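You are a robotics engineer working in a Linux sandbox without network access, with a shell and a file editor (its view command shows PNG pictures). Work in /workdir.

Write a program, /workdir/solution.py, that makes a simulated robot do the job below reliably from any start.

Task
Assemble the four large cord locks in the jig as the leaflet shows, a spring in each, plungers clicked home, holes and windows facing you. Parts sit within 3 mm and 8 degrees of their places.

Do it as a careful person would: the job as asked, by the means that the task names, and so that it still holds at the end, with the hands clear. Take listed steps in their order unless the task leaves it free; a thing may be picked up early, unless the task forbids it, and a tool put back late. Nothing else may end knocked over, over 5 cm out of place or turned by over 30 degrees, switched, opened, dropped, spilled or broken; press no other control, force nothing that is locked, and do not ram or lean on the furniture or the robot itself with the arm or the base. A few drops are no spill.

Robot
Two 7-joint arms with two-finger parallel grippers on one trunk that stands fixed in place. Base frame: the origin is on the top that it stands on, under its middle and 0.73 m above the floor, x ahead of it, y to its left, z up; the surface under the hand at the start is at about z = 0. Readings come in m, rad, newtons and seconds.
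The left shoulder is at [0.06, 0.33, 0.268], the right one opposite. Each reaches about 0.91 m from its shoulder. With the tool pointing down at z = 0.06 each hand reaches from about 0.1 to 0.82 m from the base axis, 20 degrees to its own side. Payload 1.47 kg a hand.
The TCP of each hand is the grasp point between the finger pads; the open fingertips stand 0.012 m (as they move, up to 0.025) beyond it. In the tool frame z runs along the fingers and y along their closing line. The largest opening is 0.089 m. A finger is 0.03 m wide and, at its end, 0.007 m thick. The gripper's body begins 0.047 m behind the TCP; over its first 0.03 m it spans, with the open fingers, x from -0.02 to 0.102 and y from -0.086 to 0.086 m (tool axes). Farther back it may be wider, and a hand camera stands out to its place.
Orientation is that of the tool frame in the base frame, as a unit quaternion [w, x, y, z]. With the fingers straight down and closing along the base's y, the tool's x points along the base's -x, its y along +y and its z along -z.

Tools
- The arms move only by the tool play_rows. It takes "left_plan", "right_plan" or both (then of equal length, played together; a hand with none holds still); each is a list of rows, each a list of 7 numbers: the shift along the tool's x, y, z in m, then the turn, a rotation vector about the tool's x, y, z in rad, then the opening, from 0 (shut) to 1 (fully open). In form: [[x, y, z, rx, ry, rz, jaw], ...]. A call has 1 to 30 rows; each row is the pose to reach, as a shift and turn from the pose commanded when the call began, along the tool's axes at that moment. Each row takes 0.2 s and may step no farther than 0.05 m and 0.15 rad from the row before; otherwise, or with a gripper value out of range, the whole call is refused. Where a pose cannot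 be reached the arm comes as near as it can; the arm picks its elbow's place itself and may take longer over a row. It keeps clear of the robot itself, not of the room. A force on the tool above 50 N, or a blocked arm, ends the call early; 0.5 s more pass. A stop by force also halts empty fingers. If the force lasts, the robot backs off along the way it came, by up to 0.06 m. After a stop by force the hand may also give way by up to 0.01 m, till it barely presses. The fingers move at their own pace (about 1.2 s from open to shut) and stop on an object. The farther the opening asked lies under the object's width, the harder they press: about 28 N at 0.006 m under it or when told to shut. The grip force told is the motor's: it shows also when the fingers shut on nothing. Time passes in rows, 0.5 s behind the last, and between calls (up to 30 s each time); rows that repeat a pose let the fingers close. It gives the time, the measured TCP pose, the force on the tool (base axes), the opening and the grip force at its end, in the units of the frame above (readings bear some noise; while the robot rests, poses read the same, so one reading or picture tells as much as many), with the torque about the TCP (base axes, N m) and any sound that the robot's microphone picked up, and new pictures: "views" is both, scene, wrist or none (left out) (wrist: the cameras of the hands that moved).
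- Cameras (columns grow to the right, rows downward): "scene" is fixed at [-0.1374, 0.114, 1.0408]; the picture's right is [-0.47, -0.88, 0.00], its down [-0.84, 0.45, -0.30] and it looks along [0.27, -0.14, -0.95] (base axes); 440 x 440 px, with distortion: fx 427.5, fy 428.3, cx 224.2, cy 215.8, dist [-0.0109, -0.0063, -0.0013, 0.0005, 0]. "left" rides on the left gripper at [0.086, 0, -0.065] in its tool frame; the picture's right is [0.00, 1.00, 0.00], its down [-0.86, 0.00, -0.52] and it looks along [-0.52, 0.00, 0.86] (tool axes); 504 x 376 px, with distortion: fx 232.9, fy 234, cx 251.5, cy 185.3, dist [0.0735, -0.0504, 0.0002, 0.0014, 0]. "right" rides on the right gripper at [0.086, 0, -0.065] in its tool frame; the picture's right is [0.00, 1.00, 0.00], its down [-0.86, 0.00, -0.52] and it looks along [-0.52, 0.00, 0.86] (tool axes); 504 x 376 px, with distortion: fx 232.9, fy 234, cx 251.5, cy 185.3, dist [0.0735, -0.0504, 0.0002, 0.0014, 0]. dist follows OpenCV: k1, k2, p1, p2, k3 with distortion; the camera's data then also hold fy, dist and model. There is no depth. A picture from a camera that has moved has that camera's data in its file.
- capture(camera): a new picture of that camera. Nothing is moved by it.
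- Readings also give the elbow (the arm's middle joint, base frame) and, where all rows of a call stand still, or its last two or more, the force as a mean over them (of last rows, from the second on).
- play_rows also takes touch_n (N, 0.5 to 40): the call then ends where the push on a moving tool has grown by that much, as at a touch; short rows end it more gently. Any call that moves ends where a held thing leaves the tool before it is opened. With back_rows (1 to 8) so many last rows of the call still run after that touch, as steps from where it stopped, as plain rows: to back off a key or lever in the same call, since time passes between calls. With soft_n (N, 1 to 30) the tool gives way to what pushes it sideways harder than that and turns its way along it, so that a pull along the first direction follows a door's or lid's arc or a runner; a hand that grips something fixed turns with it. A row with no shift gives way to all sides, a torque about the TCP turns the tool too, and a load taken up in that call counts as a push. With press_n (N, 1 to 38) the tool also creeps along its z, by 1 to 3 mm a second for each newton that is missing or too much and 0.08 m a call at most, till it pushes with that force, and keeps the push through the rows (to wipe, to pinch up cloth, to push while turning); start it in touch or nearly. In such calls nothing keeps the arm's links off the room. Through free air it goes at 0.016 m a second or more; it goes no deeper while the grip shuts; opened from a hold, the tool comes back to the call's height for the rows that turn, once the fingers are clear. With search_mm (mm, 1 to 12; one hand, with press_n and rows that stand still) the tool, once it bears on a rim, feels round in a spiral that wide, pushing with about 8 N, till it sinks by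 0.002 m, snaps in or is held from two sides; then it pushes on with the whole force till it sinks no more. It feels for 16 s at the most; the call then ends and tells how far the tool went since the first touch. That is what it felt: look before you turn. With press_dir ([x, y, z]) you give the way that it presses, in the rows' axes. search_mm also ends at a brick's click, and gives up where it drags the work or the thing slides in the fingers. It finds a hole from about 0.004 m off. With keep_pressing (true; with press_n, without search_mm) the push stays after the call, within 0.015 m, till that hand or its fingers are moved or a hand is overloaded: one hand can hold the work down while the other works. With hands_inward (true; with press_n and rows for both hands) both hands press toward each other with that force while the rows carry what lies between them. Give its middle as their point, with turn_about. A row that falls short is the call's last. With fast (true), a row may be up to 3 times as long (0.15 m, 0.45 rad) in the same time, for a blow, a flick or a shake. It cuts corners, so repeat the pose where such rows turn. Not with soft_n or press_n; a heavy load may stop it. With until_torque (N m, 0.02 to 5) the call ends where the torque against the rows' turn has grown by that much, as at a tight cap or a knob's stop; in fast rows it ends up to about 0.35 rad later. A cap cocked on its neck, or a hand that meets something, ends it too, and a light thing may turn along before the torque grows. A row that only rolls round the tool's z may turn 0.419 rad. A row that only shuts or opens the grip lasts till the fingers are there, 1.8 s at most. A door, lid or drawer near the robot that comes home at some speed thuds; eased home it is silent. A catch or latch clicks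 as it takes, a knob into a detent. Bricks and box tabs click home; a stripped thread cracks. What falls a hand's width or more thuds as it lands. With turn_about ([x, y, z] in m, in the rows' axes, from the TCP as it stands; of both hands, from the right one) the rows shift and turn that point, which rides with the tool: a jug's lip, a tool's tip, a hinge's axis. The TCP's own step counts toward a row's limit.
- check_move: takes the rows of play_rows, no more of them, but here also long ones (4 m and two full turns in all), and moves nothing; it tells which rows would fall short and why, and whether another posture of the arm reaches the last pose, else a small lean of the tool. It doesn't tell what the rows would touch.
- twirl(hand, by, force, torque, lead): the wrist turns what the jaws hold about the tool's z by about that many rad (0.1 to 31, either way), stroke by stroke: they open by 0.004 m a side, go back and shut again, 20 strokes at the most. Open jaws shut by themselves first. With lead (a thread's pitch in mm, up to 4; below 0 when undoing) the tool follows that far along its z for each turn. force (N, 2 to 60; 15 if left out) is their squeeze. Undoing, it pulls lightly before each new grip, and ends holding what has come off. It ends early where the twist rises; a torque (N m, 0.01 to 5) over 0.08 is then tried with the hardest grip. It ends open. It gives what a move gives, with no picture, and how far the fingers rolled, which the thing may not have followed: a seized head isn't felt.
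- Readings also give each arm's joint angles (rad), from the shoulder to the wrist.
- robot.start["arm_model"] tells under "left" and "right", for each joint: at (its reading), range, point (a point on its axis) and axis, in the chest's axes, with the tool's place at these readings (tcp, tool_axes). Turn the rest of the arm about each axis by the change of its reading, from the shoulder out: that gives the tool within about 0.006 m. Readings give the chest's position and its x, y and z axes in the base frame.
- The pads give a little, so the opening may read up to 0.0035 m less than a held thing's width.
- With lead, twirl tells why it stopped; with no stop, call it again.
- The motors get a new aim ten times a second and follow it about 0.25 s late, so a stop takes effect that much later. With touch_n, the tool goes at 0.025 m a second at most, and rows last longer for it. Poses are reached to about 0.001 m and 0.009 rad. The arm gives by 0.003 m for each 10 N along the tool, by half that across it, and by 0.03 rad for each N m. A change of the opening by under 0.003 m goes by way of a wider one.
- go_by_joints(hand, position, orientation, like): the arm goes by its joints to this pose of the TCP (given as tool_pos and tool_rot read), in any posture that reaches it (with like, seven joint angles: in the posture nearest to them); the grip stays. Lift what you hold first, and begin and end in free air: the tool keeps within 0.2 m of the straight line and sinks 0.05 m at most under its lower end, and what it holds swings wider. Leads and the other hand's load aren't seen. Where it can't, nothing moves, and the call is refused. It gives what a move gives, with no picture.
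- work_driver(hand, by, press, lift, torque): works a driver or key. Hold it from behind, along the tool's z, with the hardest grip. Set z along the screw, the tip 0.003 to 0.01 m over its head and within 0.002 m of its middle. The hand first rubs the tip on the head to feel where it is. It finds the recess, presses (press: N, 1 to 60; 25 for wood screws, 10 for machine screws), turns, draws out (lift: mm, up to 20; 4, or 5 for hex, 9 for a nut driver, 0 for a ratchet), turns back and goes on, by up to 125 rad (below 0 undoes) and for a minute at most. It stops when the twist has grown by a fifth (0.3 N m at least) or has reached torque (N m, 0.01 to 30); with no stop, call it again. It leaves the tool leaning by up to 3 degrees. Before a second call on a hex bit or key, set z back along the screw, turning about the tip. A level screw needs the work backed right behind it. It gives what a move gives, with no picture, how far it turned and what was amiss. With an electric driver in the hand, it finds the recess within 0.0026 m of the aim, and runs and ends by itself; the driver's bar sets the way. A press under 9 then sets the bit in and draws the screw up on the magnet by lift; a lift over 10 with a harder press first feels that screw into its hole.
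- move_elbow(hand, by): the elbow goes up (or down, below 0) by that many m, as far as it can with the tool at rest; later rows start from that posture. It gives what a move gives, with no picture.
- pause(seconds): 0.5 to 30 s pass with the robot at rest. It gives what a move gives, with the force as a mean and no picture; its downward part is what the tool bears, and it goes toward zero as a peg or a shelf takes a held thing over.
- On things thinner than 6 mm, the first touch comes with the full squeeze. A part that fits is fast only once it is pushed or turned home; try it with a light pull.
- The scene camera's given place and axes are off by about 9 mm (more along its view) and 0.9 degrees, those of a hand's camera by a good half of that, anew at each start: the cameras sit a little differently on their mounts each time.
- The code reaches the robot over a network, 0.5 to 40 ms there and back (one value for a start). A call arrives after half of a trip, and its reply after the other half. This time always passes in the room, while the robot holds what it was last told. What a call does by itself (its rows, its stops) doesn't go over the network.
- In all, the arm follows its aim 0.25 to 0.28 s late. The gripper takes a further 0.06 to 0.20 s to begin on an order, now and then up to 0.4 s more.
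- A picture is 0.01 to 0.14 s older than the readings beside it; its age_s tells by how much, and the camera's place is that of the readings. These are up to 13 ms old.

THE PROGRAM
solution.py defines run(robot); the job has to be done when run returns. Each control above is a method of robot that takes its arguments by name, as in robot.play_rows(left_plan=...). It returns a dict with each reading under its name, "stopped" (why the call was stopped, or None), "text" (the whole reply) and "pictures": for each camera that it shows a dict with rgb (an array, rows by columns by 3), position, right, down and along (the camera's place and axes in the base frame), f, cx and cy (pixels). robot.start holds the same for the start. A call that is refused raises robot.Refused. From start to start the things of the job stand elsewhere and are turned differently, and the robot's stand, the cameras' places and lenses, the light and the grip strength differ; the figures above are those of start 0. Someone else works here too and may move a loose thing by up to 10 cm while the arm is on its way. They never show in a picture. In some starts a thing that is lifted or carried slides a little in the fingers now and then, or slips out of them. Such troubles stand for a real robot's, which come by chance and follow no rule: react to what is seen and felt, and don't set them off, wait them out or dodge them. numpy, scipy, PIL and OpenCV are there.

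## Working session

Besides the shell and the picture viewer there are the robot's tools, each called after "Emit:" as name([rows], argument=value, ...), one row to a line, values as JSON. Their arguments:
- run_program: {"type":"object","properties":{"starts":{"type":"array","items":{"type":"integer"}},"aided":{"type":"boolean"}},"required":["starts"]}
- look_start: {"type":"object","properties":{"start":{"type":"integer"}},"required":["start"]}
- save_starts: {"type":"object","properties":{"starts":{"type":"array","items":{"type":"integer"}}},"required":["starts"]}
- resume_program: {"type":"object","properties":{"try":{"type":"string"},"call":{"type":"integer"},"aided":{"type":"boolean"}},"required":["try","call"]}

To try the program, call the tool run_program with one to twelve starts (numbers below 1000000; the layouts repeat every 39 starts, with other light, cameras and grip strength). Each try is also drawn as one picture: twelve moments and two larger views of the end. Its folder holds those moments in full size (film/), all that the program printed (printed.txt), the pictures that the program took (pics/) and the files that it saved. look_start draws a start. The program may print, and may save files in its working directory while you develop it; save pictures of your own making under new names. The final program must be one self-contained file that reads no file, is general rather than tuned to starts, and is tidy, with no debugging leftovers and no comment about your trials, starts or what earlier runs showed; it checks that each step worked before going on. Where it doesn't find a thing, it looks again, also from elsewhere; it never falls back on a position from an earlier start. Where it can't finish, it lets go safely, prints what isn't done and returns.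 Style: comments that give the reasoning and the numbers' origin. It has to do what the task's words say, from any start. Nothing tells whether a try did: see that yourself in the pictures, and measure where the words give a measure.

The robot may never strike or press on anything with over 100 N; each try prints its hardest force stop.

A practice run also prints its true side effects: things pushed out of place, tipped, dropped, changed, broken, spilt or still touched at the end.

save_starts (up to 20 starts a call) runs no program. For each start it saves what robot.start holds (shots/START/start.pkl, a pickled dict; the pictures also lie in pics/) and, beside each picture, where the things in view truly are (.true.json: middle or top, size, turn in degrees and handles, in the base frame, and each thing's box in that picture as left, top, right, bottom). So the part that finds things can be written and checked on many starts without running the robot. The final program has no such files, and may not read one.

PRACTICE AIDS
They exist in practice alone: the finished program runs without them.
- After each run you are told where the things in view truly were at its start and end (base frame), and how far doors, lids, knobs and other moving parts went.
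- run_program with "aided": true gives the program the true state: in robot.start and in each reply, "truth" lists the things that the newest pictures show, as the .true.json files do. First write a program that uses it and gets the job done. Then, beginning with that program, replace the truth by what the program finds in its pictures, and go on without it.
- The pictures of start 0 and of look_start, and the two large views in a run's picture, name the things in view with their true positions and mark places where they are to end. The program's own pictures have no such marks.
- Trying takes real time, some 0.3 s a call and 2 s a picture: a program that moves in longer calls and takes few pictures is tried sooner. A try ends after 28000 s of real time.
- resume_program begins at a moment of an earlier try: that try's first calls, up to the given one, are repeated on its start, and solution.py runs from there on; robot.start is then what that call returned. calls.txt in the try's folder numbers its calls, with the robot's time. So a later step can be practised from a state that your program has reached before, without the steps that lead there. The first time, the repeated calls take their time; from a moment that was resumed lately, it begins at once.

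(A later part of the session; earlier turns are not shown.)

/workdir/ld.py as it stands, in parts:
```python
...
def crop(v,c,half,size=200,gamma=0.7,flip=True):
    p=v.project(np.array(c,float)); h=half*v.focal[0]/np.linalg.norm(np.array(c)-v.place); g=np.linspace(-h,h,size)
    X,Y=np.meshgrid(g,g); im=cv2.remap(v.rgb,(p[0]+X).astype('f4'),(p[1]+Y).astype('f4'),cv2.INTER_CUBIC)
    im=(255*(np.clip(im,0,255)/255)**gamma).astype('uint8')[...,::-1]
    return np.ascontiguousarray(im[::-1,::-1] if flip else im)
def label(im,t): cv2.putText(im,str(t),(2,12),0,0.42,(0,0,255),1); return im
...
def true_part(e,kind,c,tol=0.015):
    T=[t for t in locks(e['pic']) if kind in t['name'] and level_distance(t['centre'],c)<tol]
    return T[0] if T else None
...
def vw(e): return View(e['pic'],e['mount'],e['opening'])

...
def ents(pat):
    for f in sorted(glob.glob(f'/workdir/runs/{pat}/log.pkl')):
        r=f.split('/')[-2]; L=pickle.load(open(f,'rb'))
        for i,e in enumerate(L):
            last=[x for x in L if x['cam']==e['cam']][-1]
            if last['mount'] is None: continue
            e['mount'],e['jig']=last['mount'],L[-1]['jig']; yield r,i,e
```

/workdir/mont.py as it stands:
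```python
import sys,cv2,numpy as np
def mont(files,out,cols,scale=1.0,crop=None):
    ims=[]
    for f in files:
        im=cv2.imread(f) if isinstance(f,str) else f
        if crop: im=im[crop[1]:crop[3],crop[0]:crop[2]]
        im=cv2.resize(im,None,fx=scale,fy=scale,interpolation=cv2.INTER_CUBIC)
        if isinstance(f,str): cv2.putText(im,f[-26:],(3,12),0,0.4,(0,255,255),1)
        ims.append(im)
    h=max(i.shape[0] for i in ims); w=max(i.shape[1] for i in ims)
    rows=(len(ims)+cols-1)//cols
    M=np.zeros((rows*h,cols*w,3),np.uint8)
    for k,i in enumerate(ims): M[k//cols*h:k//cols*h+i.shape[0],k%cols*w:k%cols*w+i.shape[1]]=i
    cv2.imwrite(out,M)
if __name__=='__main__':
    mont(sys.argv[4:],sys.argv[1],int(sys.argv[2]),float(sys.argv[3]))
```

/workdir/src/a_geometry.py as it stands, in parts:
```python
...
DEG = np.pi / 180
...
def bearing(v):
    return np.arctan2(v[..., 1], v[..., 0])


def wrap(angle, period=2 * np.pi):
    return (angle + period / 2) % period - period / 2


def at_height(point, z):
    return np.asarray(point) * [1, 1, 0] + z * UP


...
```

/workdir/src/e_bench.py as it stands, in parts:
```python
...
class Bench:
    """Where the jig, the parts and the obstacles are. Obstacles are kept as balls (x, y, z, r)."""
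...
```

```bash
cd /workdir && cat src/e_see.py src/e_study.py src/e_tell.py
```

```text
# ---------------------------------------------------------------- seeing parts

def neighbours(image, scale, step):
    """The image as it is one `step` (m, to the right and down) away; `scale` gives the pixels to a metre."""
    rows, columns = np.indices(scale.shape, np.float32)
    return cv2.remap(image, columns + float(step[0]) * scale, rows + float(step[1]) * scale, cv2.INTER_NEAREST,
                     borderMode=cv2.BORDER_REPLICATE)


def oddness(view, scale):
    """How much each pixel differs from those 3 to 9 mm away, in the direction where it differs least.

    Plain ground, soft shadows and straight edges all go on unchanged in some direction; small things do not.
    """
    sharp, soft = (cv2.GaussianBlur(view.logs, (0, 0), blur) for blur in (0.6, 0.9))
    leeway = cv2.morphologyEx(soft, cv2.MORPH_GRADIENT, np.ones((3, 3))) / 4  # for pixels right on an edge
    ground, thirds = np.dstack([soft, leeway.mean(-1)]), np.full(3, 1 / 3, np.float32)
    least = np.inf
    for way in heading(np.arange(16) * np.pi / 8):
        others = [neighbours(ground, scale, far * way) for far in (3 * MM, 6 * MM, 9 * MM)]
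        differences = (np.abs(sharp - other[..., :3]) @ thirds - other[..., 3] for other in others)
        least = np.minimum(least, sum(np.maximum(difference, 0) for difference in differences) / 3)
    return np.sqrt(cv2.GaussianBlur(least, (0, 0), 0.8))


def tone(body, ground):
    """About 0.35 for beige and -0.35 for black, from the log colours of a part and of the ground round it.

    Beige is warmer and lighter, but a glossy black part takes on some of the warmth of wood under it.
    """
    red, green, blue = np.median(body[body[:, 1] >= np.median(body[:, 1])], axis=0)
    warmth, light = np.percentile([ground[:, 0] - ground[:, 2], ground[:, 1]], 25, axis=1)
    return red - blue + 0.41 * green - 0.22 * warmth - 0.18 * light - 1.13


class Scene:
    """A hand camera's view, prepared for finding the loose parts that rest at the height `floor`."""

    RANGE = 0.3  # farther off, a spring is under 6 pixels wide

    def __init__(self, view, bench, floor=0.0):
        self.view, self.bench, self.floor = view, bench, floor
        drop = -view.rays(np.dstack(np.indices((view.height, view.width))[::-1]))[..., 2]
        self.scale = (view.focal[0] * np.maximum(drop, 0.05) / (view.place[2] - floor - 7 * MM)).astype(np.float32)
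        self.odd = oddness(view, self.scale)
        sharp, soft = (cv2.GaussianBlur(view.logs.mean(-1), (0, 0), blur) for blur in (0.5, 1.5))
        self.grain = cv2.GaussianBlur(np.abs(sharp - soft), (0, 0), 0.8) + 0.002
        corners = np.maximum(cv2.cornerMinEigenVal(sharp, 3), 0) ** 0.25
        self.busy = corners / (cv2.dilate(cv2.GaussianBlur(corners, (0, 0), 1.5), np.ones((21, 21))) + 0.05)
        # `clear` is 0 where the fingers or the top of the jig would hide a loose part.
        clear, slices = np.ones_like(self.odd), np.linspace(-0.5, 0.5, 9)  # slices, as the lens bends long edges
        solids = [view.from_tool(grid(*box.T)) for box in hand_boxes(view.opening)[:FINGER_BOXES]]
        if floor == 0:
            solids += [bench.from_jig(grid([-0.5, 0.5], pair, [1]) * JIG_SIZE) for pair in zip(slices, slices[1:])]
        for corners in solids:
            if ((corners - view.place) @ view.axes[:, 2] > 0.01).all():
                cv2.fillConvexPoly(clear, cv2.convexHull(view.project(corners).round().astype(np.int32)), 0)
        self.clear = cv2.erode(clear, np.ones((3, 3)), borderValue=0)

    def pixel_size(self, point):
        return np.linalg.norm(point - self.view.place, axis=-1).mean() / self.view.focal[0]

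    def ring(self, part, grown):
        return self.view.project(part.silhouette(self.view.place, grown).mean(-2))

    def mean(self, values, pixels, least=1e-3):
        """The mean over the pixels that are not hidden, of which there should be the share `least`."""
        shown = self.view.read(pixels, self.clear)
        return (values * shown).mean(-1) / np.maximum(shown.mean(-1), least)

    def trace(self, outline):
        """As the view's, but what a nest hides below its rim is put outside the picture."""
        pixels, normals = self.view.trace(outline)
        return np.where((outline[..., 0, 2:] < JIG_TOP) & (self.floor == NEST_FLOOR), -1, pixels), normals

    def support(self, outline, blur=1.4):
        pixels, normals = self.trace(outline)
        return self.mean(self.view.support(pixels, normals, blur), pixels, 0.55 if self.floor == NEST_FLOOR else 0.7)

    def mouth_fit(self, part):
        """How much better than by chance the picture draws a shell's mouth; 0 if that is turned away."""
        facing = part.kind is SHELL and part.axis @ unit(self.view.place - part.centre) > 0.2
        return self.support(part.mouth()) - 0.25 if facing else 0.0

    def fit(self, part):
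        """How well the part explains the picture, at each of its centres: 0 is not at all, 1 is very well."""
        edges = self.support(part.silhouette(self.view.place))
        if part.kind is not SPRING:
            return edges

        def level(grown, least):
            pixels = self.ring(part, grown)
            return self.mean(self.view.read(pixels, self.busy), pixels, least)

        # A spring has no clean edge: it is mainly a busy patch on plain ground.
        inside = 0.7 * level(-0.7 * MM, 0.7) + 0.3 * level(-2.3 * MM, 0.7)
        return edges + 2 * (inside - level(0.7 * MM + 2 * self.pixel_size(part.centre), 1e-3))

    def sweep(self, part, through, reach, step):
        """Where, near the line of sight through a point, the part fits best at its own height: (fit, part)."""
        camera = self.view.place
        sight = unit(through - camera)
        side, span = unit(np.cross(sight, UP) + 1e-9), np.arange(-reach, reach + step / 2, step)
        rays = through - camera + grid(span, span) @ [side, np.cross(sight, side)]
        centres = camera + rays * (part.centre[2] - camera[2]) / np.minimum(rays[:, 2:], -1e-6)
        scores = self.fit(replace(part, centre=centres))
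        return scores.max(), replace(part, centre=centres[np.argmax(scores)])

    def slide(self, options, through, reach):
        """The best of these parts by a coarse sweep, then a fine one: (fit, part)."""
        coarse = 2.4 * self.pixel_size(through)  # an edge is about twice that wide
        _, part = max((self.sweep(option, through, reach, coarse) for option in options), key=lambda found: found[0])
        return self.sweep(part, part.centre, 0.7 * coarse, 0.23 * coarse)

    def rate(self, part, fit):
        """Give the part its colour and its belief. The weights are logistic fits to labelled pictures."""
        view = self.view
        inner = np.concatenate([self.ring(part, -share * part.kind.radius) for share in (0.2, 0.4, 0.6)])
        outer = self.ring(part, 5 * MM)
        inner, outer = (pixels[view.read(pixels, self.clear) > 0.5] for pixels in (inner, outer))
        if min(len(inner) / 3, len(outer)) < 10 or not self.bench.has_floor(part.centre, self.floor, part.kind.radius - 3 * MM):
            return replace(part, belief=-np.inf)
        body, ground = view.read(inner, view.logs), view.read(outer, view.logs)
        red, green, blue = np.median(body, axis=0)
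        odd = np.percentile(view.read(inner, self.odd), 25)
        off_hue = abs(red - green - 0.55 * (green - blue))  # grey, beige and wood all lie on this line
        prior = -6 * (self.bench.beyond_area(part.centre) > 0) - 2 * (self.floor == BLOCK_TOP)  # its holes look like springs
        if part.kind is not SPRING:
            edges = 25 * self.support(part.silhouette(view.place), 0.7) + 3 * max(self.mouth_fit(part), 0)
            return replace(part, tone=tone(body, ground), belief=prior + edges + 47 * odd - 12 * off_hue - 17)
        # Steel wire is finely striped, a little bluer than any ground, and makes it about 30 % darker.
        stripes = np.log(np.percentile(view.read(inner, self.grain), 30) / np.percentile(view.read(outer, self.grain), 70))
        redder = np.clip(red - green - np.percentile(ground[:, 0] - ground[:, 1], 20), -0.08, 0.08)
        shade = 55 * redder + 13 * abs(green - np.median(ground[:, 1]) + 0.3) + 5 * off_hue
        return replace(part, belief=prior + 5.4 * fit + 1.7 * stripes - shade + 27 * odd - 9.7)

    def best(self, kind, point, reach):
        """The likeliest part of this kind near `point`, standing or lying."""
        fit, part = self.slide([Part.resting(kind, UP, self.floor)], point, reach)
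        if kind is not SHELL:
            lying = [Part.resting(kind, axis, self.floor) for axis in heading(np.arange(0, 180, 22.5) * DEG)]
            other_fit, other = self.slide(lying, point, min(reach, 7 * MM))
            if other_fit > fit + 0.1:  # one that lies along the line of sight looks much like one that stands
                fit, part = other_fit, other
        return self.rate(part, fit)

    def identify(self, point):
        """The likeliest part of any kind at `point`. The larger goes first, since bits of it look like the smaller."""
        if self.floor == NEST_FLOOR:
            return self.best(SHELL, point, 5 * MM)
        tried = []
        for kind in (SHELL, PLUNGER, SPRING):
            tried.append(self.best(kind, point, 0.8 * kind.radius + 4 * MM))
            if tried[-1].belief > 4 and self.covers(tried[-1], point, 0):
                break
        return max(tried, key=lambda part: part.belief - 6 * (not self.covers(part, point, 0)) - 2 * (part.kind is SPRING))

    def refined(self, part):
        """The part with its outline fitted to a fraction of a pixel."""
        if part.kind is SPRING:
            return part
        with_bore = self.mouth_fit(part) > 0.1

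        def moved(x):
            return replace(part, centre=part.centre + [*x[:2], 0], axis=turn(x[2] * UP) @ part.axis)

        def outline(x):
            return np.concatenate([moved(x).silhouette(self.view.place)] + ([moved(x).mouth()] if with_bore else []))

        shown = self.view.read(self.trace(outline(np.zeros(3)))[0], self.clear) > 0.5
        return moved(fit_outlines(lambda x: [(self.view, *self.view.trace(outline(x)[shown]))],
                                  np.zeros(3), [2 * MM, 2 * MM, 15 * DEG], (2, 1.5, 1.5)))

    def hole_fits(self, part, holes):
        """How well the picture draws the hole or window at the near end of each of these directions."""
        holes = holes * np.sign(holes @ (self.view.place - part.centre) + 1e-9)[:, None]
        edges, outward = part.hole_edges(holes)
        facing = np.clip(outward @ unit(self.view.place - part.centre) / 0.3, 0, 1)
        pixels, normals = self.view.trace(edges)
        return self.mean(facing * sum(self.view.support(pixels, normals, blur) for blur in (0.7, 1.4)) / 2, pixels, 0.7)

    def end_evidence(self, plunger):
        """Above 0 if the plunger is the way round that it is said to be, as the end in sight tells.

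        The cap is smooth, the foot has a socket. The limits lie between the shading's slopes (a mm)
        that pictures of either end show; a black cap that faces up mirrors the lamps.
        """
        sight = unit(self.view.place - plunger.centre)
        facing = plunger.axis @ sight
        if abs(facing) < 0.4:
            return 0.0
        side = unit(np.cross(plunger.axis, sight) + 1e-9)
        disc = grid(*[np.arange(-5, 5.1, 0.5) * MM] * 2)
        disc = disc[np.linalg.norm(disc, axis=1) < 5.3 * MM] @ [side, np.cross(plunger.axis, side)]
        disc += plunger.centre + 9 * MM * np.sign(facing) * plunger.axis
        one, other = (self.view.read(self.view.project(disc + way * side), self.view.logs).mean(-1) for way in (-MM / 4, MM / 4))
        limit = 0.13 if plunger.colour == "black" and not plunger.lying else 0.065
        return facing * np.log(limit / (2 * np.median(np.abs(one - other)) + 1e-3))

    def within_range(self, points):
        sight = points - self.view.place
        return ((np.linalg.norm(sight, axis=-1) < self.RANGE) & (unit(sight)[..., 2] < -0.3)
                & ~self.bench.hides(self.view.place, points))

    def shows(self, part, share=0.85):
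        """Would this part be in sight, with so much of its outline?"""
        return self.within_range(part.centre) and self.view.read(self.ring(part, 0), self.clear).mean() > share

    def covers(self, part, point, margin=4 * MM):
        """Does this point fall on the part in the picture?"""
        sight = unit(point - self.view.place)
        return (np.linalg.norm(np.cross(part.balls()[:, :3] - point, sight), axis=1) < part.kind.radius + margin).any()

    def candidates(self):
        """Points over the floor, at a part's height, where something stands out; the plainest first."""
        view, near = self.view, np.clip(np.log2(self.scale / 900) / 1.5, 0, 1)
        odd = sum(share * cv2.GaussianBlur(self.odd * self.clear, (0, 0), blur) for share, blur in ((1 - near, 2), (near, 6)))
        ridge = np.max([neighbours(odd, self.scale, 12 * MM * way) + neighbours(odd, self.scale, -12 * MM * way)
                        for way in heading(np.arange(12) * np.pi / 12)], axis=0) / 2
        rays = view.rays(peaks((odd - ridge) * self.clear, 11, 0.05)[:, ::-1])
        points = view.place + rays * (self.floor + 7 * MM - view.place[2]) / np.minimum(rays[:, 2:], -1e-6)
        return points[self.within_range(points) & self.bench.has_floor(points, self.floor)]

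    def parts(self):
        """All that may be a part."""
        found = []
        for point in self.candidates()[:30]:
            if not any(part.belief > 0 and self.covers(part, point) for part in found):
                found.append(self.identify(point))
        found.sort(key=lambda part: -part.kind.radius * 1e4 * (part.belief > 0.5) - part.belief)
        kept = []
        for part in found:
            if part.belief > -4 and not any(self.covers(other, part.centre) for other in kept):
                kept.append(part)
        # One that is half hidden is worth a closer look, but no more than that.
        return [part if self.shows(part) else replace(part, belief=min(part.belief, 0)) for part in kept if self.shows(part, 0.55)]


def resting_axes(kind):
    """The ways in which a part can come to rest, upright first. A shell can also lean on its rim or lie on a hole."""
    if kind is not SHELL:
        return [UP, *heading(np.arange(18) * 10 * DEG)]
    return [UP, -UP] + [np.sin(tilt * DEG) * way + np.cos(tilt * DEG) * UP
                        for tilt in (35, 100) for way in heading(np.arange(12) * 30 * DEG)]


class Look:
    """One picture of a part, with the part's best place in it for each way that it might rest."""

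    def __init__(self, scene, seen, weight):
        self.scene, self.seen = scene, seen
        self.weight = weight / (1 + np.exp(-seen.belief))
        self.direction = bearing(seen.centre - scene.view.place)
        ways = [replace(Part.resting(seen.kind, axis, seen.floor), tone=seen.tone) for axis in resting_axes(seen.kind)]
        fits, self.options = zip(*(scene.slide([way], seen.centre, 4 * MM) for way in ways))
        self.fits = np.array(fits) + [scene.mouth_fit(option) for option in self.options]
        self.fits[0] += 0.05  # parts are set out upright


class Study:
    """Close looks at one part from several sides, and what they say together."""

    OBLIQUE = 40 * DEG  # seen from this far aside, a plunger's window moves most as it turns

    def __init__(self, part):
        self.part, self.looks = part, []
        self.hole_score = self.end_score = 0.0

    @property
    def directions(self):
        return np.array([look.direction for look in self.looks])

    @property
    def sure_of_colour(self):
        return self.part.kind is SPRING or abs(self.part.tone) > 0.15

    def add(self, scene, weight=1.0):
        """Take in another picture. False if it does not show the part about where it should be."""
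        seen = scene.identify(self.part.centre)
        if self.looks and seen.kind is not self.part.kind:
            same = scene.best(self.part.kind, self.part.centre, 8 * MM)
            if seen.belief > max(same.belief + sum(look.seen.belief for look in self.looks), 3):
                self.looks = []  # it had been taken for the wrong kind
            else:
                seen = same
        if seen.belief < -3:
            return False
        self.looks.append(Look(scene, seen, weight))
        way = np.argmax(sum(min(look.weight, 1) * look.fits for look in self.looks))
        sightings = [(look.scene, look.scene.refined(look.options[way])) for look in self.looks]
        # Across the line of sight a picture is about three times as exact as along it.
        weights = [look.weight * (np.eye(3) - 0.9 * np.outer(sight, sight)) for look, sight in zip(self.looks, heading(self.directions))]
        centre = np.linalg.solve(sum(weights), sum(w @ part.centre for w, (_, part) in zip(weights, sightings)))
        clearest = max(self.looks, key=lambda look: look.seen.belief)
        belief = sum(look.seen.belief for look in self.looks)
        self.part = replace(clearest.options[way], centre=centre, belief=CERTAIN if belief >= 3 else belief,
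                            tone=sum(look.seen.tone for look in self.looks))
        if seen.kind is not SPRING and self.part.upright:
            self.part.hole, self.hole_score = self.find_hole(sightings)
        if seen.kind is PLUNGER:
            self.tell_ends(sightings)
        return True

    @staticmethod
    def find_hole(sightings):
        yaws = np.arange(180) * DEG
        scores = np.array([scene.hole_fits(part, heading(yaws)) for scene, part in sightings])
        total = (np.maximum(scores, 0) ** 3).sum(0) ** (1 / 3)  # one plain sight of it outweighs several faint ones
        best = np.argmax(total)
        offsets = wrap(yaws - yaws[best], np.pi)
        crest = np.maximum(total - 0.8 * total[best], 1e-9) * (np.abs(offsets) < 12 * DEG)
        return heading(yaws[best] + crest @ offsets / crest.sum()), total[best]

    def tell_ends(self, sightings):
        """Turn the plunger end for end if its ends say so. On one that stands, the window's height has a say too."""
        self.end_score = sum(scene.end_evidence(part) for scene, part in sightings)
        if self.part.upright:
            _, inverted = self.find_hole([(scene, replace(part, axis=-UP)) for scene, part in sightings])
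            self.end_score += 3 * (self.hole_score - inverted) + 0.3
        if self.end_score < 0:
            self.part = replace(self.part, axis=-self.part.axis, hole=None)

    def wanted(self):
        """The directions, modulo 180 degrees, from which another look is needed."""
        part, taken = self.part, self.directions
        if not self.looks:
            return np.arange(12) * 15 * DEG if part.hole is None else bearing(part.hole)[None] + self.OBLIQUE * (part.kind is PLUNGER)
        if part.belief < CERTAIN or not self.sure_of_colour:
            return taken[-1:] + np.pi / 2
        if part.kind is SHELL and part.upright:
            if self.hole_score > 0.58:  # shading and highlights give up to 0.45
                return np.zeros(0)
            return bearing(part.hole)[None] if self.hole_score > 0.42 else taken[-1:] + 70 * DEG
        if part.kind is PLUNGER and part.lying and abs(self.end_score) < 0.5:
            return bearing(part.axis)[None]
        if part.kind is PLUNGER and part.upright:
            wanted, leeway = bearing(part.hole) + np.array([self.OBLIQUE, -self.OBLIQUE]), 20 * DEG
        else:
            wanted, leeway = taken[:1] + np.pi / 2, 45 * DEG
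        return wanted[(np.abs(wrap(wanted[:, None] - taken, np.pi)) > leeway).all(1)]


# ---------------------------------------------------------------- seeing into a seated shell

def see_spring(view, nest):
    """The spring that a look from straight above shows in the shell, or None.

    One that stands is a light ring with the dark bore inside and all round it; one that leans is a bar.
    """
    steel = view.logs[..., 2] - 0.3 * view.logs[..., 0]  # blue tells it from the shade in a beige bore too
    spring = nest.part_in_place(SPRING)
    shifts, ways = np.arange(-3, 3.1, 0.25) * MM, heading(np.arange(24) * 15 * DEG)
    middles = nest.centre + grid(shifts, shifts, [spring.spot(SPRING.height)[2]])

    def level(percentile, *radii):
        rings = np.concatenate([radius * MM * ways for radius in radii])
        return np.percentile(view.read(view.project(middles[:, None] + rings), steel), percentile, axis=1)

    ring = level(25, 3) - np.maximum(level(75, 0.6, 1.2), level(85, 4.8, 5.4))
    if ring.max() > 0.15:  # 0.3 to 0.8 for one that stands, else below 0
        return spring
    middle = middles[np.argmax(level(30, 7.9) - level(40, 6.5))]
    disc = grid(*[np.arange(-6, 6.1, 0.25) * MM] * 2, [0.0])
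    disc = disc[np.linalg.norm(disc, axis=1) < 6 * MM]
    values = view.read(view.project(middle + disc), steel)
    bar = disc[values > np.percentile(values, 15) + 0.3]
    if len(bar) < 0.25 * len(disc):  # it covers half of the bore
        return None
    return replace(spring, axis=unit(UP + np.linalg.eigh(bar.T @ bar)[1][:, -1]))


def see_plunger(scene, nest):
    """The plunger that a look from the side shows in the shell, or None. Its height is taken against the shell's."""
    shell, home = nest.part_in_place(SHELL), nest.part_in_place(PLUNGER)
    _, shell = scene.slide([shell], shell.centre, 4 * MM)
    lifts = np.arange(-2, 12, 0.25)[:, None] * MM * UP
    outline = replace(home, centre=at_height(shell.centre, home.centre[2]) + lifts).silhouette(scene.view.place)
    fits = scene.support(outline[:, outline[0, :, :, 2].min(-1) > home.centre[2] - 1 * MM])  # the cap alone
    if fits.max() < 0.6:  # 0.75 or more with a plunger; the background alone gives up to 0.5
        return None
    return replace(home, centre=home.centre + lifts[np.argmax(fits)])
```

```bash
cd /workdir; ls; ls runs | tail -30; cat dev/x_provoke.py dev/x_say.py dev/log.py; cat ld.py
```

```text
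b1.out
b1.py
b2.py
b3.py
b4.py
base.py
bel.pkl
build.py
c1.py
c2.py
c3.py
c4.py
c5.py
cal.pkl
cal0.npy
col.pkl
cr.py
d1.py
d2.py
dev
e1.py
ends.pkl
ev.py
ex.py
f1.py
f2.py
f3.py
f4.py
f5.py
feat.pkl
g1.py
g2.py
h1.py
h2.py
holes.pkl
j1.py
jigs.pkl
k1.py
k2.py
k3.py
k4.py
kinds.pkl
lay.py
lay2.py
ld.py
m1.py
meas.pkl
mont.py
off.py
old
p1.py
p2.py
p3.py
p4.py
p5.py
p6.py
p7.py
pics
post.pkl
q1.py
q10.py
q2.py
q3.py
q4.py
q5.py
q6.py
q7.py
q8.py
q9.py
runs
s1.py
s10.py
s11.py
s12.py
s13.py
s14.py
s15.py
s16.py
s17.py
s18.py
s19.py
s2.py
s20.py
s3.py
s4.py
s5.py
s6.py
s7.py
s8.py
s9.py
shots
sight.pkl
solution.py
src
start0
su.py
t1.py
t2.py
t3.py
t4.py
t5.py
tr.py
v
why.py
017_start42
017_start44
017_start46
017_start48
018_start42
018_start44
018_start46
018_start48
018_start49
018_start52
019_start52
019_start54
019_start57
019_start60
019_start61
019_start63
020_start52
020_start54
020_start60
020_start63
020_start64
020_start65
020_start66
020_start67
021_start52
021_start65
022_start54
022_start60
022_start67
022_start68

_rng = np.random.default_rng()
def _put_spring(self, nest):
    arm = self.main
    over = self.bring_over(nest, SHELL_TOP + 6 * MM)
    off = 2.5 * MM * heading(_rng.uniform(0, 6.3))
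    arm.feel_for(shifted(over, off + (SHELL_TOP + 0.5 * MM - hand_corners(over, arm.opening)[:, 2].min()) * UP))
    self.let_go(arm)
Job.put_spring = _put_spring

_see_spring = see_spring
def see_spring(view, nest):
    s = _see_spring(view, nest); t = [t['tilt'] for t in lock_truth(view.picture) if 'spring' in t['name'] and level_distance(t['centre'], nest.centre) < 0.012]
    print('SPRING' if not (s and s.upright and t in ([0], [1], [])) else '      spring', nest.number, s and ('upright' if s.upright else 'leans'), t); return s
_see_plunger = see_plunger
def see_plunger(scene, nest):
    s = _see_plunger(scene, nest); print('      plunger', nest.number, s and round(s.centre[2] * 1000 - 36.5, 2)); return s
LIMIT = 3300


# ================= development shim: logging =================
import pickle, sys, time, traceback
np.set_printoptions(suppress=True, precision=4, linewidth=200)
_view_init = View.__init__
def _vi(self, picture, *a, **k):
    _view_init(self, picture, *a, **k); self.picture = picture
View.__init__ = _vi
import builtins
TRACE = open('trace.txt', 'w'); BRIEF = []
def print(*a, **k):
    builtins.print(*a, file=TRACE, flush=True); t = ' '.join(map(str, a))
    if not t[:1].isdigit() and not t.startswith('   ') and BRIEF.count(t) < 2: BRIEF.append(t); builtins.print(t[:200])
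LOG = []; POSES = []; LIMIT = globals().get('LIMIT', 1800); NOTE = {}
def _stack():
    f = sys._getframe(2); names = []; loc = {}
    while f is not None and f.f_code.co_name != 'run':
        n = f.f_code.co_name
        if n not in ('follow', 'call', '<genexpr>', '<listcomp>', 'assemble', 'travel', 'move'): names.append(n)
        for k in ('part', 'nest', 'arm'):
            if k in f.f_locals and k not in loc: loc[k] = f.f_locals[k]
        f = f.f_back
    return names[::-1], loc
def lock_truth(reply):
    return [t for t in reply.get('truth', []) if 'lock ' in t['name'] and 'leaflet' not in t['name']]
def _pack(p): return p and dict(kind=p.kind.name, colour=p.colour, centre=p.centre.copy(), axis=p.axis.copy(), hole=None if p.hole is None else p.hole.copy(), belief=p.belief)
def _say(p): return f"{p} {(p.centre*1000).round(1)} b{p.belief:.1f}" + ('' if p.hole is None else f" y{wrap(bearing(p.hole)-np.pi/2,np.pi)/DEG:.1f}") + ('' if p.upright else f" axis{p.axis.round(2)}")
class Spy:
    def __init__(s, robot):
        s.r = robot; s.start = robot.start; s.Refused = robot.Refused; s.n = 0; s.t0 = time.time(); s.job = None
        for c, p in s.start['pictures'].items(): p['truth'] = s.start.get('truth', [])
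    def __getattr__(s, name):
        def call(*a, **kw):
            if time.time() - s.t0 > LIMIT: raise SystemExit
            t = time.time(); rep = getattr(s.r, name)(*a, **kw); s.n += 1
            names, loc = _stack(); side = 'left' if 'left_plan' in kw else 'right'
            head = f"{s.n} [{t-s.t0:.0f}+{time.time()-t:.1f}] {'/'.join(names)}"
            if name == 'check_move':
                if 'every row is in reach' not in rep: print(head, side, 'REFUSED', [v[v.find('('):][:110] for k, v in rep.items() if 'short' in k])
                return rep
            extra = {k: (v[:90] if isinstance(v, str) else v) for k, v in rep.items() if v and (k in ('stopped', 'heard') or 'short' in k)}
            if name == 'play_rows':
                R = Rotation.from_quat(np.roll(rep[side + '_tool_rot'], -1)).as_matrix(); p = pose_of(rep[side + '_tool_pos'], R)
                POSES.append((side, p, rep[side + '_joint angles'], rep[side + '_elbow']))
                print(head, f"t{rep['t']:.0f}", side[0], len(kw[side + '_plan']), (p[:3] * 1000).round(1), (wrap(p[3:]) / DEG).round(1), 'o', rep[side + '_opening'], 'g', rep[side + '_grip_force'], 'F', rep[side + '_wrist_force'], extra or '')
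                if not rep['stopped'] and s.job and 'touch_n' not in kw and ('short' in rep['text'] or 'could not' in rep['text']): print('     TEXT', rep['text'][:300].replace('\n', ' '))
            else: print(head, name, extra or '', [rep.get(k + '_elbow') for k in ('left', 'right')], rep.get('text', '')[:100].replace('\n', ' '))
            for c, p in rep.get('pictures', {}).items():
                p['truth'] = rep.get('truth', [])
                arm = next((a for a in s.job.arms if a.side == c), None); b = s.job.bench
                part = loc.get('part'); held = arm and arm.held; nest = loc.get('nest')
                LOG.append(dict(n=s.n, tag='/'.join(names), cam=c, pic=p, opening=rep.get(c + '_opening', 0), mount=arm and arm.mount, jig=b and (b.centre, b.yaw),
                                part=_pack(part), nest=nest and nest.number, held=_pack(held), note=dict(NOTE),
                                nests=b and [{k.name: _pack(q) for k, q in n.parts.items()} for n in b.nests]))
                if arm:
                    v = View(p); near = [t for t in lock_truth(rep) if level_distance(t['centre'], v.tool_place) < 0.02 or (part and level_distance(t['centre'], part.centre) < 0.02 and not held)
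                                         or (nest and not part and level_distance(t['centre'], nest.centre) < 0.02)]
                    print('     #%d' % (len(LOG) - 1), '; '.join(f"{t['name'].split()[-1]} {t['centre']} y{wrap(t['yaw'],180):.0f} t{t['tilt']}" + (f" tool{(v.to_tool(np.array(t['centre']))*1000).round(1)}" if held else '') for t in near), f'held{(held.centre*1000).round(1)}' if held else '')
            return rep
        return call
def _after(cls, name, say):
    f = getattr(cls, name)
    def call(self, *a, **k):
        r = f(self, *a, **k); print('      ', name, say(self, r, *a)); return r
    setattr(cls, name, call)
_after(Study, 'add', lambda s, r, *a: (f"seen {_say(s.looks[-1].seen)} -> {_say(s.part)} hs{s.hole_score:.2f} es{s.end_score:.2f}" if r else 'NOT SEEN'))
_after(Finder, 'update_map', lambda s, r, *a: ' '.join(f"{(p.colour or 's')[:2]}{p.kind.name[:2]}{p.belief:.0f}" for p in s.bench.parts))
_Job_init = Mover.__init__
def _ji(self, robot, *a):
    robot.job = self; _Job_init(self, robot, *a)
Mover.__init__ = _ji
_run = run
def run(robot):
    try: _run(Spy(robot))
    except SystemExit: print('WATCHDOG')
    except Exception: traceback.print_exc(file=sys.stdout); raise
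    finally: pickle.dump(LOG, open('log.pkl', 'wb')); pickle.dump(POSES, open('poses.pkl', 'wb'))
import os
os.environ['OMP_NUM_THREADS']=os.environ['OPENBLAS_NUM_THREADS']='1'
import glob,pickle,sys,time
exec(''.join(open(f).read() for f in sorted(glob.glob('/workdir/src/*.py'))))
from mont import mont
np.set_printoptions(suppress=True,precision=4,linewidth=200)
def load(n): return pickle.load(open(glob.glob(f'/workdir/runs/{int(n):03d}_*/log.pkl')[0],'rb'))
def locks(pic): return [t for t in pic['truth'] if 'lock ' in t['name'] and 'leaflet' not in t['name']]
def loads(name): return pickle.load(open(f'/workdir/runs/{name}/log.pkl','rb'))
def crop(v,c,half,size=200,gamma=0.7,flip=True):
    p=v.project(np.array(c,float)); h=half*v.focal[0]/np.linalg.norm(np.array(c)-v.place); g=np.linspace(-h,h,size)
    X,Y=np.meshgrid(g,g); im=cv2.remap(v.rgb,(p[0]+X).astype('f4'),(p[1]+Y).astype('f4'),cv2.INTER_CUBIC)
    im=(255*(np.clip(im,0,255)/255)**gamma).astype('uint8')[...,::-1]
    return np.ascontiguousarray(im[::-1,::-1] if flip else im)
def label(im,t): cv2.putText(im,str(t),(2,12),0,0.42,(0,0,255),1); return im
RUNS=['010_start47','010_start61','011_start41','011_start43','011_start54','011_start55','011_start60','011_start62']
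def true_part(e,kind,c,tol=0.015):
    T=[t for t in locks(e['pic']) if kind in t['name'] and level_distance(t['centre'],c)<tol]
    return T[0] if T else None
import os
CAL=pickle.load(open('/workdir/cal.pkl','rb')) if os.path.exists('/workdir/cal.pkl') else {}
def entries(runs=None):
    for r in runs or RUNS:
        L=loads(r); main=L[0]['cam']
        for i,e in enumerate(L):
            if e['cam']==main:
                if r in CAL: e['mount'],e['jig']=CAL[r][0],CAL[r][1:]
                else: last=[x for x in L if x['cam']==main][-1]; e['mount'],e['jig']=last['mount'],last['jig']
                yield r,i,e
def vw(e): return View(e['pic'],e['mount'],e['opening'])

K={'shell':SHELL,'spring':SPRING,'plunger':PLUNGER}
def bn(e):
    b=Bench(*e['jig'])
    for n in b.nests:
        if any(level_distance(t['centre'],n.centre)<0.01 for t in locks(e['pic'])): n.parts={1:1}
    return b
def pmap(f,items):
    import multiprocessing as mp
    cv2.setNumThreads(1)
    with mp.Pool(2) as p: return p.map(f,items,chunksize=4)

def mk(d): return d and Part(K[d['kind']],d['centre'],d['axis'],d['hole'],d['belief'],tone=1 if d['colour']=='beige' else -1)
def ents(pat):
    for f in sorted(glob.glob(f'/workdir/runs/{pat}/log.pkl')):
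        r=f.split('/')[-2]; L=pickle.load(open(f,'rb'))
        for i,e in enumerate(L):
            last=[x for x in L if x['cam']==e['cam']][-1]
            if last['mount'] is None: continue
            e['mount'],e['jig']=last['mount'],L[-1]['jig']; yield r,i,e
```

```bash
cd /workdir && cat > g3.py <<'E'
from ld import *
ims=[];seen=0
for r,i,e in ents('022_start6[78]'):
    if e['tag'].endswith('inspect') and 'check_plunger' in e['tag']:
        v=vw(e); b=Bench(*e['jig']); n=b.nests[e['nest']-1]; t=true_part(e,'plunger',n.centre)
        ims.append(label(crop(v,at_height(n.centre,0.034),0.018,300),f"{r[-2:]} #{i} y{wrap(t['yaw']-90,180):.0f} dir{bearing(n.centre-v.place)/DEG:.0f}"))
for r,i,e in ents('022_start6[78]'):
    if e['tag'].endswith('go_close') and e['part'] and e['part']['kind']=='plunger' and len(ims)<16:
        v=vw(e); t=true_part(e,'plunger',e['part']['centre'])
        if t: ims.append(label(crop(v,t['centre'],0.014,300),f"{r[-2:]} #{i} rel{wrap(t['yaw']-90-bearing(np.array(t['centre'])-v.place)/DEG,180):.0f}"))
while len(ims)%4: ims.append(ims[0]*0)
cv2.imwrite('v/a.png',np.vstack([np.hstack(ims[i:i+4]) for i in range(0,len(ims),4)]))
E
python g3.py
```

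```text
(no output)
```

View /workdir/v/a.png

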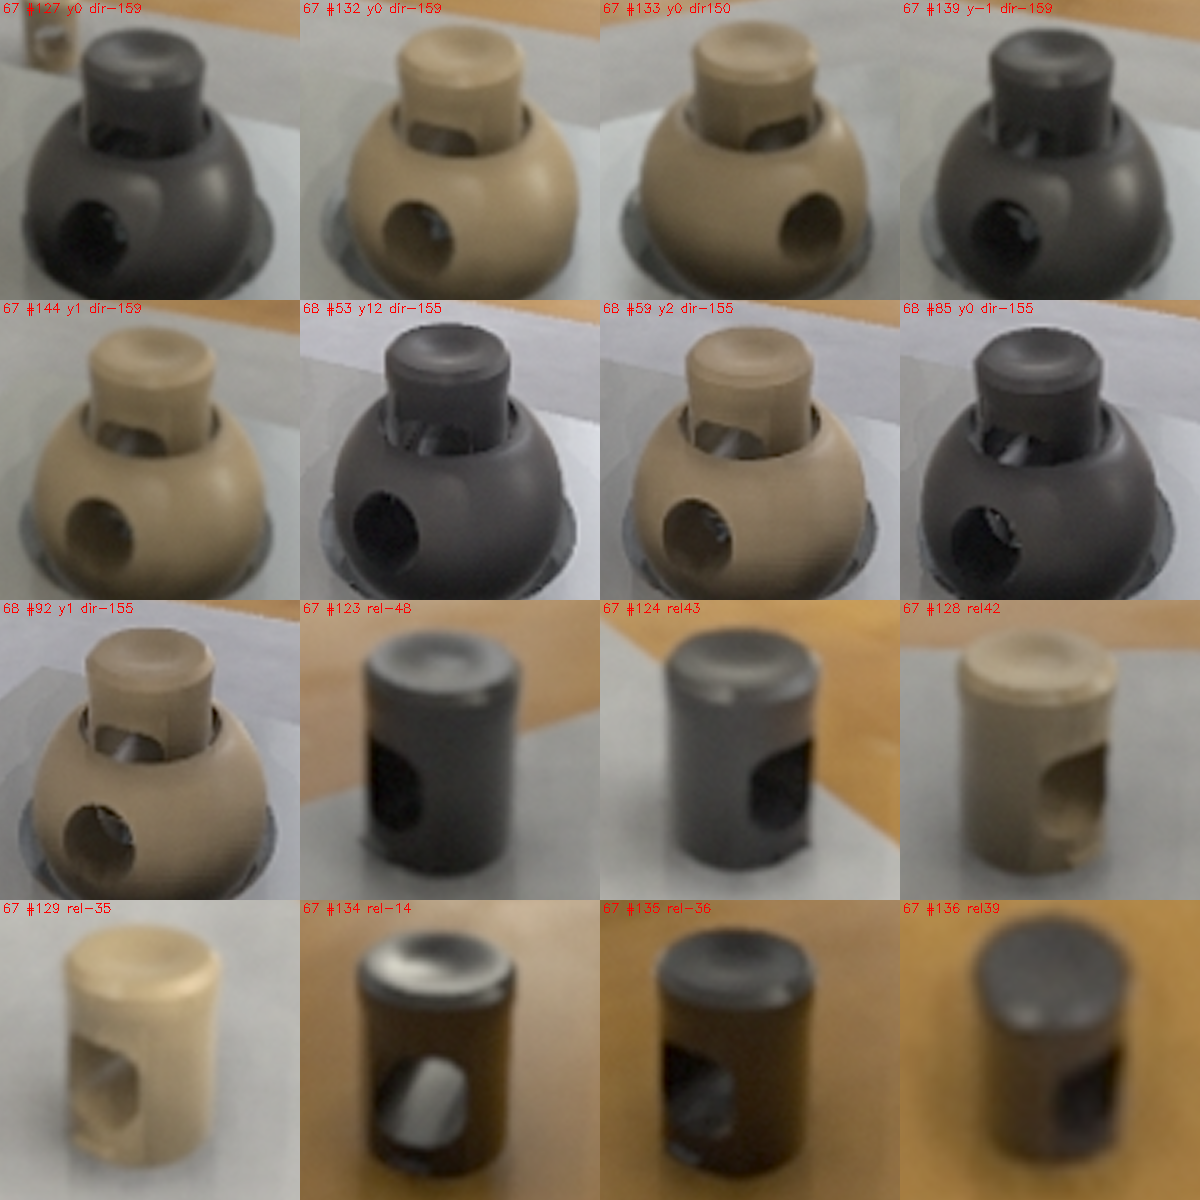

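```bash
cd /workdir && grep -n -A22 -B14 '#51 ' runs/022_start68/trace.txt | cut -c1-260; cat g1.py; python g1.py | tail -30
```

```text
201-154 [474+1.5] take_turn/_put_spring/feel_for/straight t394 l 3 [312.5  46.4  62.4] [179.5  -0.1] o 0.0066 g 8.5 F [-1.1, 0.8, 2.6] {'stopped': 'stopped in row 3 (left hand): the force on the tool changed by as much as was asked; the c'}
202-155 [476+1.4] take_turn/_put_spring/let_go/set_jaw t395 l 1 [312.4  46.8  62.6] [179.5  -0.2] o 0.0152 g 0.6 F [-0.3, -1.6, 2.2] 
203-156 [477+1.3] take_turn/_put_spring/let_go/lift t397 l 6 [313.5  46.1  81.5] [179.5  -0.1] o 0.0146 g 0.1 F [0.0, -0.1, 0.2] 
204-158 [479+3.4] take_turn/check_spring/inspect t401 l 18 [244.1  45.5  57.6] [-180.  -12.] o 0.0146 g 0.1 F [0.4, 0.6, -0.9] 
205-     #48 shell [0.315, 0.046, 0.026] y-89 t0; spring [0.315, 0.046, 0.024] y-89 t0; plunger [0.225, 0.044, 0.01] y9 t0 
206-      spring 4 upright [0]
207-160 [483+4.2] take_turn/fetch/find/study/go_close t406 l 23 [196.9  60.   58.5] [149.9  38. ] o 0.044 g 0.0 F [0.0, 0.2, 0.3] 
208-     #49 plunger [0.225, 0.044, 0.01] y9 t0 
209-       update_map bepl-2 stsp-3 blpl12 stsp-3 blpl14 bepl6
210-       add seen black plunger [223.6  43.9   9.5] b8.5 -> black plunger [223.4  44.2   9.5] b50.0 y12.7 hs0.45 es0.76
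211-162 [490+4.3] take_turn/fetch/find/study/go_close t414 l 27 [235.8  71.2  59.3] [62.9 37.8] o 0.044 g 0.0 F [0.3, -0.4, 0.1] 
212-     #50 plunger [0.225, 0.044, 0.01] y9 t0 
213-       add seen black plunger [226.2  44.8   9.5] b12.3 -> black plunger [225.2  43.3   9.5] b50.0 y7.9 hs0.66 es1.83
214-164 [497+3.9] take_turn/fetch/pick/hover t421 l 23 [224.3  43.8  55.3] [97.9  0.2] o 0.0218 g 0.0 F [0.3, -0.7, 1.0] 
215:     #51 plunger [0.225, 0.044, 0.01] y9 t0 
216-       add seen black plunger [225.   43.9   9.5] b10.4 -> black plunger [225.2  43.4   9.5] b50.0 y8.4 hs0.84 es2.90
217-165 [502+1.3] take_turn/fetch/pick/take_up/feel_for/straight t423 l 4 [225.   43.5  37. ] [97.9  0.2] o 0.0218 g 0.1 F [0.6, -0.4, 0.3] 
218-166 [504+1.1] take_turn/fetch/pick/take_up/set_jaw t425 l 1 [225.   43.5  37. ] [97.9  0.2] o 0.0145 g 9.1 F [-0.1, 0.2, -0.3] 
219-167 [505+1.9] take_turn/fetch/pick/take_up/lift t426 l 7 [225.4  45.   91.6] [97.9  0.2] o 0.0139 g 9.8 F [-0.4, -0.6, -0.1] 
220-169 [507+5.7] take_turn/put_plunger/bring_over t432 l 26 [316.3 194.6  78.9] [179.    0.2] o 0.0139 g 9.8 F [-0.1, -0.1, -0.2] 
221-     #52 shell [0.315, 0.196, 0.026] y86 t0 tool[-1.5 -2.  52.9]; spring [0.315, 0.196, 0.024] y66 t0 tool[-1.5 -2.  54.9]; plunger [0.316, 0.195, 0.051] y-78 t0 tool[-0.7 -1.  27.9] held[-0.7  0.  27.6]
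222-170 [513+1.1] take_turn/put_plunger/feel_for/straight t433 l 2 [315.3 193.9  68. ] [179.    0.2] o 0.0139 g 9.7 F [-0.1, -0.4, 1.1] 
223-171 [514+1.5] take_turn/put_plunger/straight t434 l 2 [315.9 194.5  63.7] [179.    0.2] o 0.0139 g 10.1 F [0.7, -0.2, 0.8] {'stopped': 'stopped in row 2 (left hand): the force on the tool changed by as much as was asked; the c', 'heard': 'snap'}
224-172 [515+1.1] take_turn/put_plunger/let_go/set_jaw t436 l 1 [316.  194.4  63.6] [179.5   0.3] o 0.0216 g 0.1 F [0.7, 0.4, 0.5] 
225-173 [516+1.0] take_turn/put_plunger/let_go/lift t438 l 6 [316.  194.5  79.9] [179.5   0.3] o 0.0216 g 0.0 F [-0.7, -0.1, 0.2] 
226-175 [518+2.9] take_turn/check_plunger/inspect t440 l 12 [287.6 182.5  86. ] [-154.7   38. ] o 0.0603 g 0.1 F [-0.1, 0.0, -0.9] 
227-     #53 shell [0.314, 0.195, 0.026] y85 t0; spring [0.314, 0.195, 0.024] y65 t0; plunger [0.314, 0.195, 0.037] y-78 t0 
228-      plunger 1 0.75
229-177 [522+3.3] take_turn/fetch/find/study/go_close t445 l 17 [125.3  14.8  59.8] [-179.8   37.9] o 0.0435 g 0.0 F [0.2, 0.0, 0.2] 
230-     #54 plunger [0.155, 0.015, 0.01] y14 t0 
231-       update_map bepl-2 stsp-3 blpl12 stsp-3 bepl9
232-       add seen beige plunger [153.9  13.8   9.5] b6.7 -> beige plunger [153.4  13.7   9.5] b50.0 y12.2 hs0.18 es0.41
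233-179 [529+4.0] take_turn/fetch/find/study/go_close t452 l 21 [130.5  31.9  59.5] [142.8  37.7] o 0.0435 g 0.0 F [-0.8, 0.8, -0.5] 
234-     #55 plunger [0.155, 0.015, 0.01] y14 t0 
235-       add seen beige plunger [156.   13.4   9.5] b6.8 -> beige plunger [154.8  14.    9.5] b50.0 y16.1 hs0.59 es1.48
236-181 [536+4.8] take_turn/fetch/find/study/go_close t460 l 29 [143.2 -13.8  58.4] [-113.6   38.1] o 0.0435 g 0.1 F [-0.8, -0.1, 0.3] 
237-     #56 plunger [0.155, 0.015, 0.01] y14 t0 
# in-hand deviation at bring_over
from ld import *
def rows(pat):
    for r,i,e in ents(pat):
        if e['held'] and e['tag'].endswith('bring_over'):
            v=vw(e); h=mk(e['held']); p=h.moved(v.tool_place,v.tool_axes); T=[t for t in locks(e['pic']) if h.kind.name in t['name'] and np.linalg.norm(t['centre']-p.centre)<0.015]
            if T: t=T[0]; yield r,i,e,v,h,p,t
if __name__=='__main__':
    D={}
    for r,i,e,v,h,p,t in rows('0[12][78901234]_*'):
        if r[:3]<'017': continue
        d=(v.to_tool(np.array(t['centre']))-h.centre)*1000; dy=0 if p.hole is None else wrap(t['yaw']+90-bearing(p.hole)/DEG,180); dt=t['tilt']-p.tilt/DEG
        D.setdefault(h.kind.name,[]).append([*d,dy,dt])
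        if np.abs(d).max()>2 or abs(dy)>4 or abs(dt)>3: print(r,i,h.kind.name,d.round(1),'yaw',round(dy),'tilt',round(dt),'o',e['opening'],'x',round(h.centre[0]*1000))
    for k,x in D.items(): print(k,len(x),np.mean(x,0).round(1),np.std(x,0).round(1))
017_start46 22 shell [-1.6  0.4 -3. ] yaw 0 tilt 4 o 0.0266 x 0
019_start54 6 shell [ 2.3 -1.1 -0.6] yaw 0 tilt 0 o 0.0267 x -11
019_start54 10 shell [ 2.6 -1.  -0.7] yaw 1 tilt 0 o 0.0267 x -8
019_start57 68 spring [-1.4 -0.1  0.1] yaw 0 tilt 179 o 0.0066 x 0
019_start61 23 shell [ 2.4  0.4 -0.9] yaw 0 tilt 0 o 0.0269 x 0
020_start63 25 shell [ 0.3 -1.1 -0.6] yaw 37 tilt 0 o 0.0268 x 3
020_start64 74 spring [0.8 0.  0.1] yaw 0 tilt 180 o 0.0069 x 1
020_start66 159 shell [ 2.2 -0.4 -0.5] yaw 0 tilt 0 o 0.0269 x 1
022_start67 56 shell [ 1.4 -0.8 -2.2] yaw 0 tilt 4 o 0.0267 x 0
022_start68 52 plunger [ 0.  -1.   0.4] yaw 12 tilt 0 o 0.0139 x -1
shell 89 [ 0.5 -0.2 -0.5  0.6  0. ] [0.9 0.6 0.5 4.  0.7]
spring 73 [-0.1 -0.2 -0.1  0.   5. ] [ 0.8  0.5  0.4  0.  29.3]
plunger 38 [ 0.  -0.2  0.   0.4 -0.2] [0.8 0.6 0.4 2.3 0.3]
```

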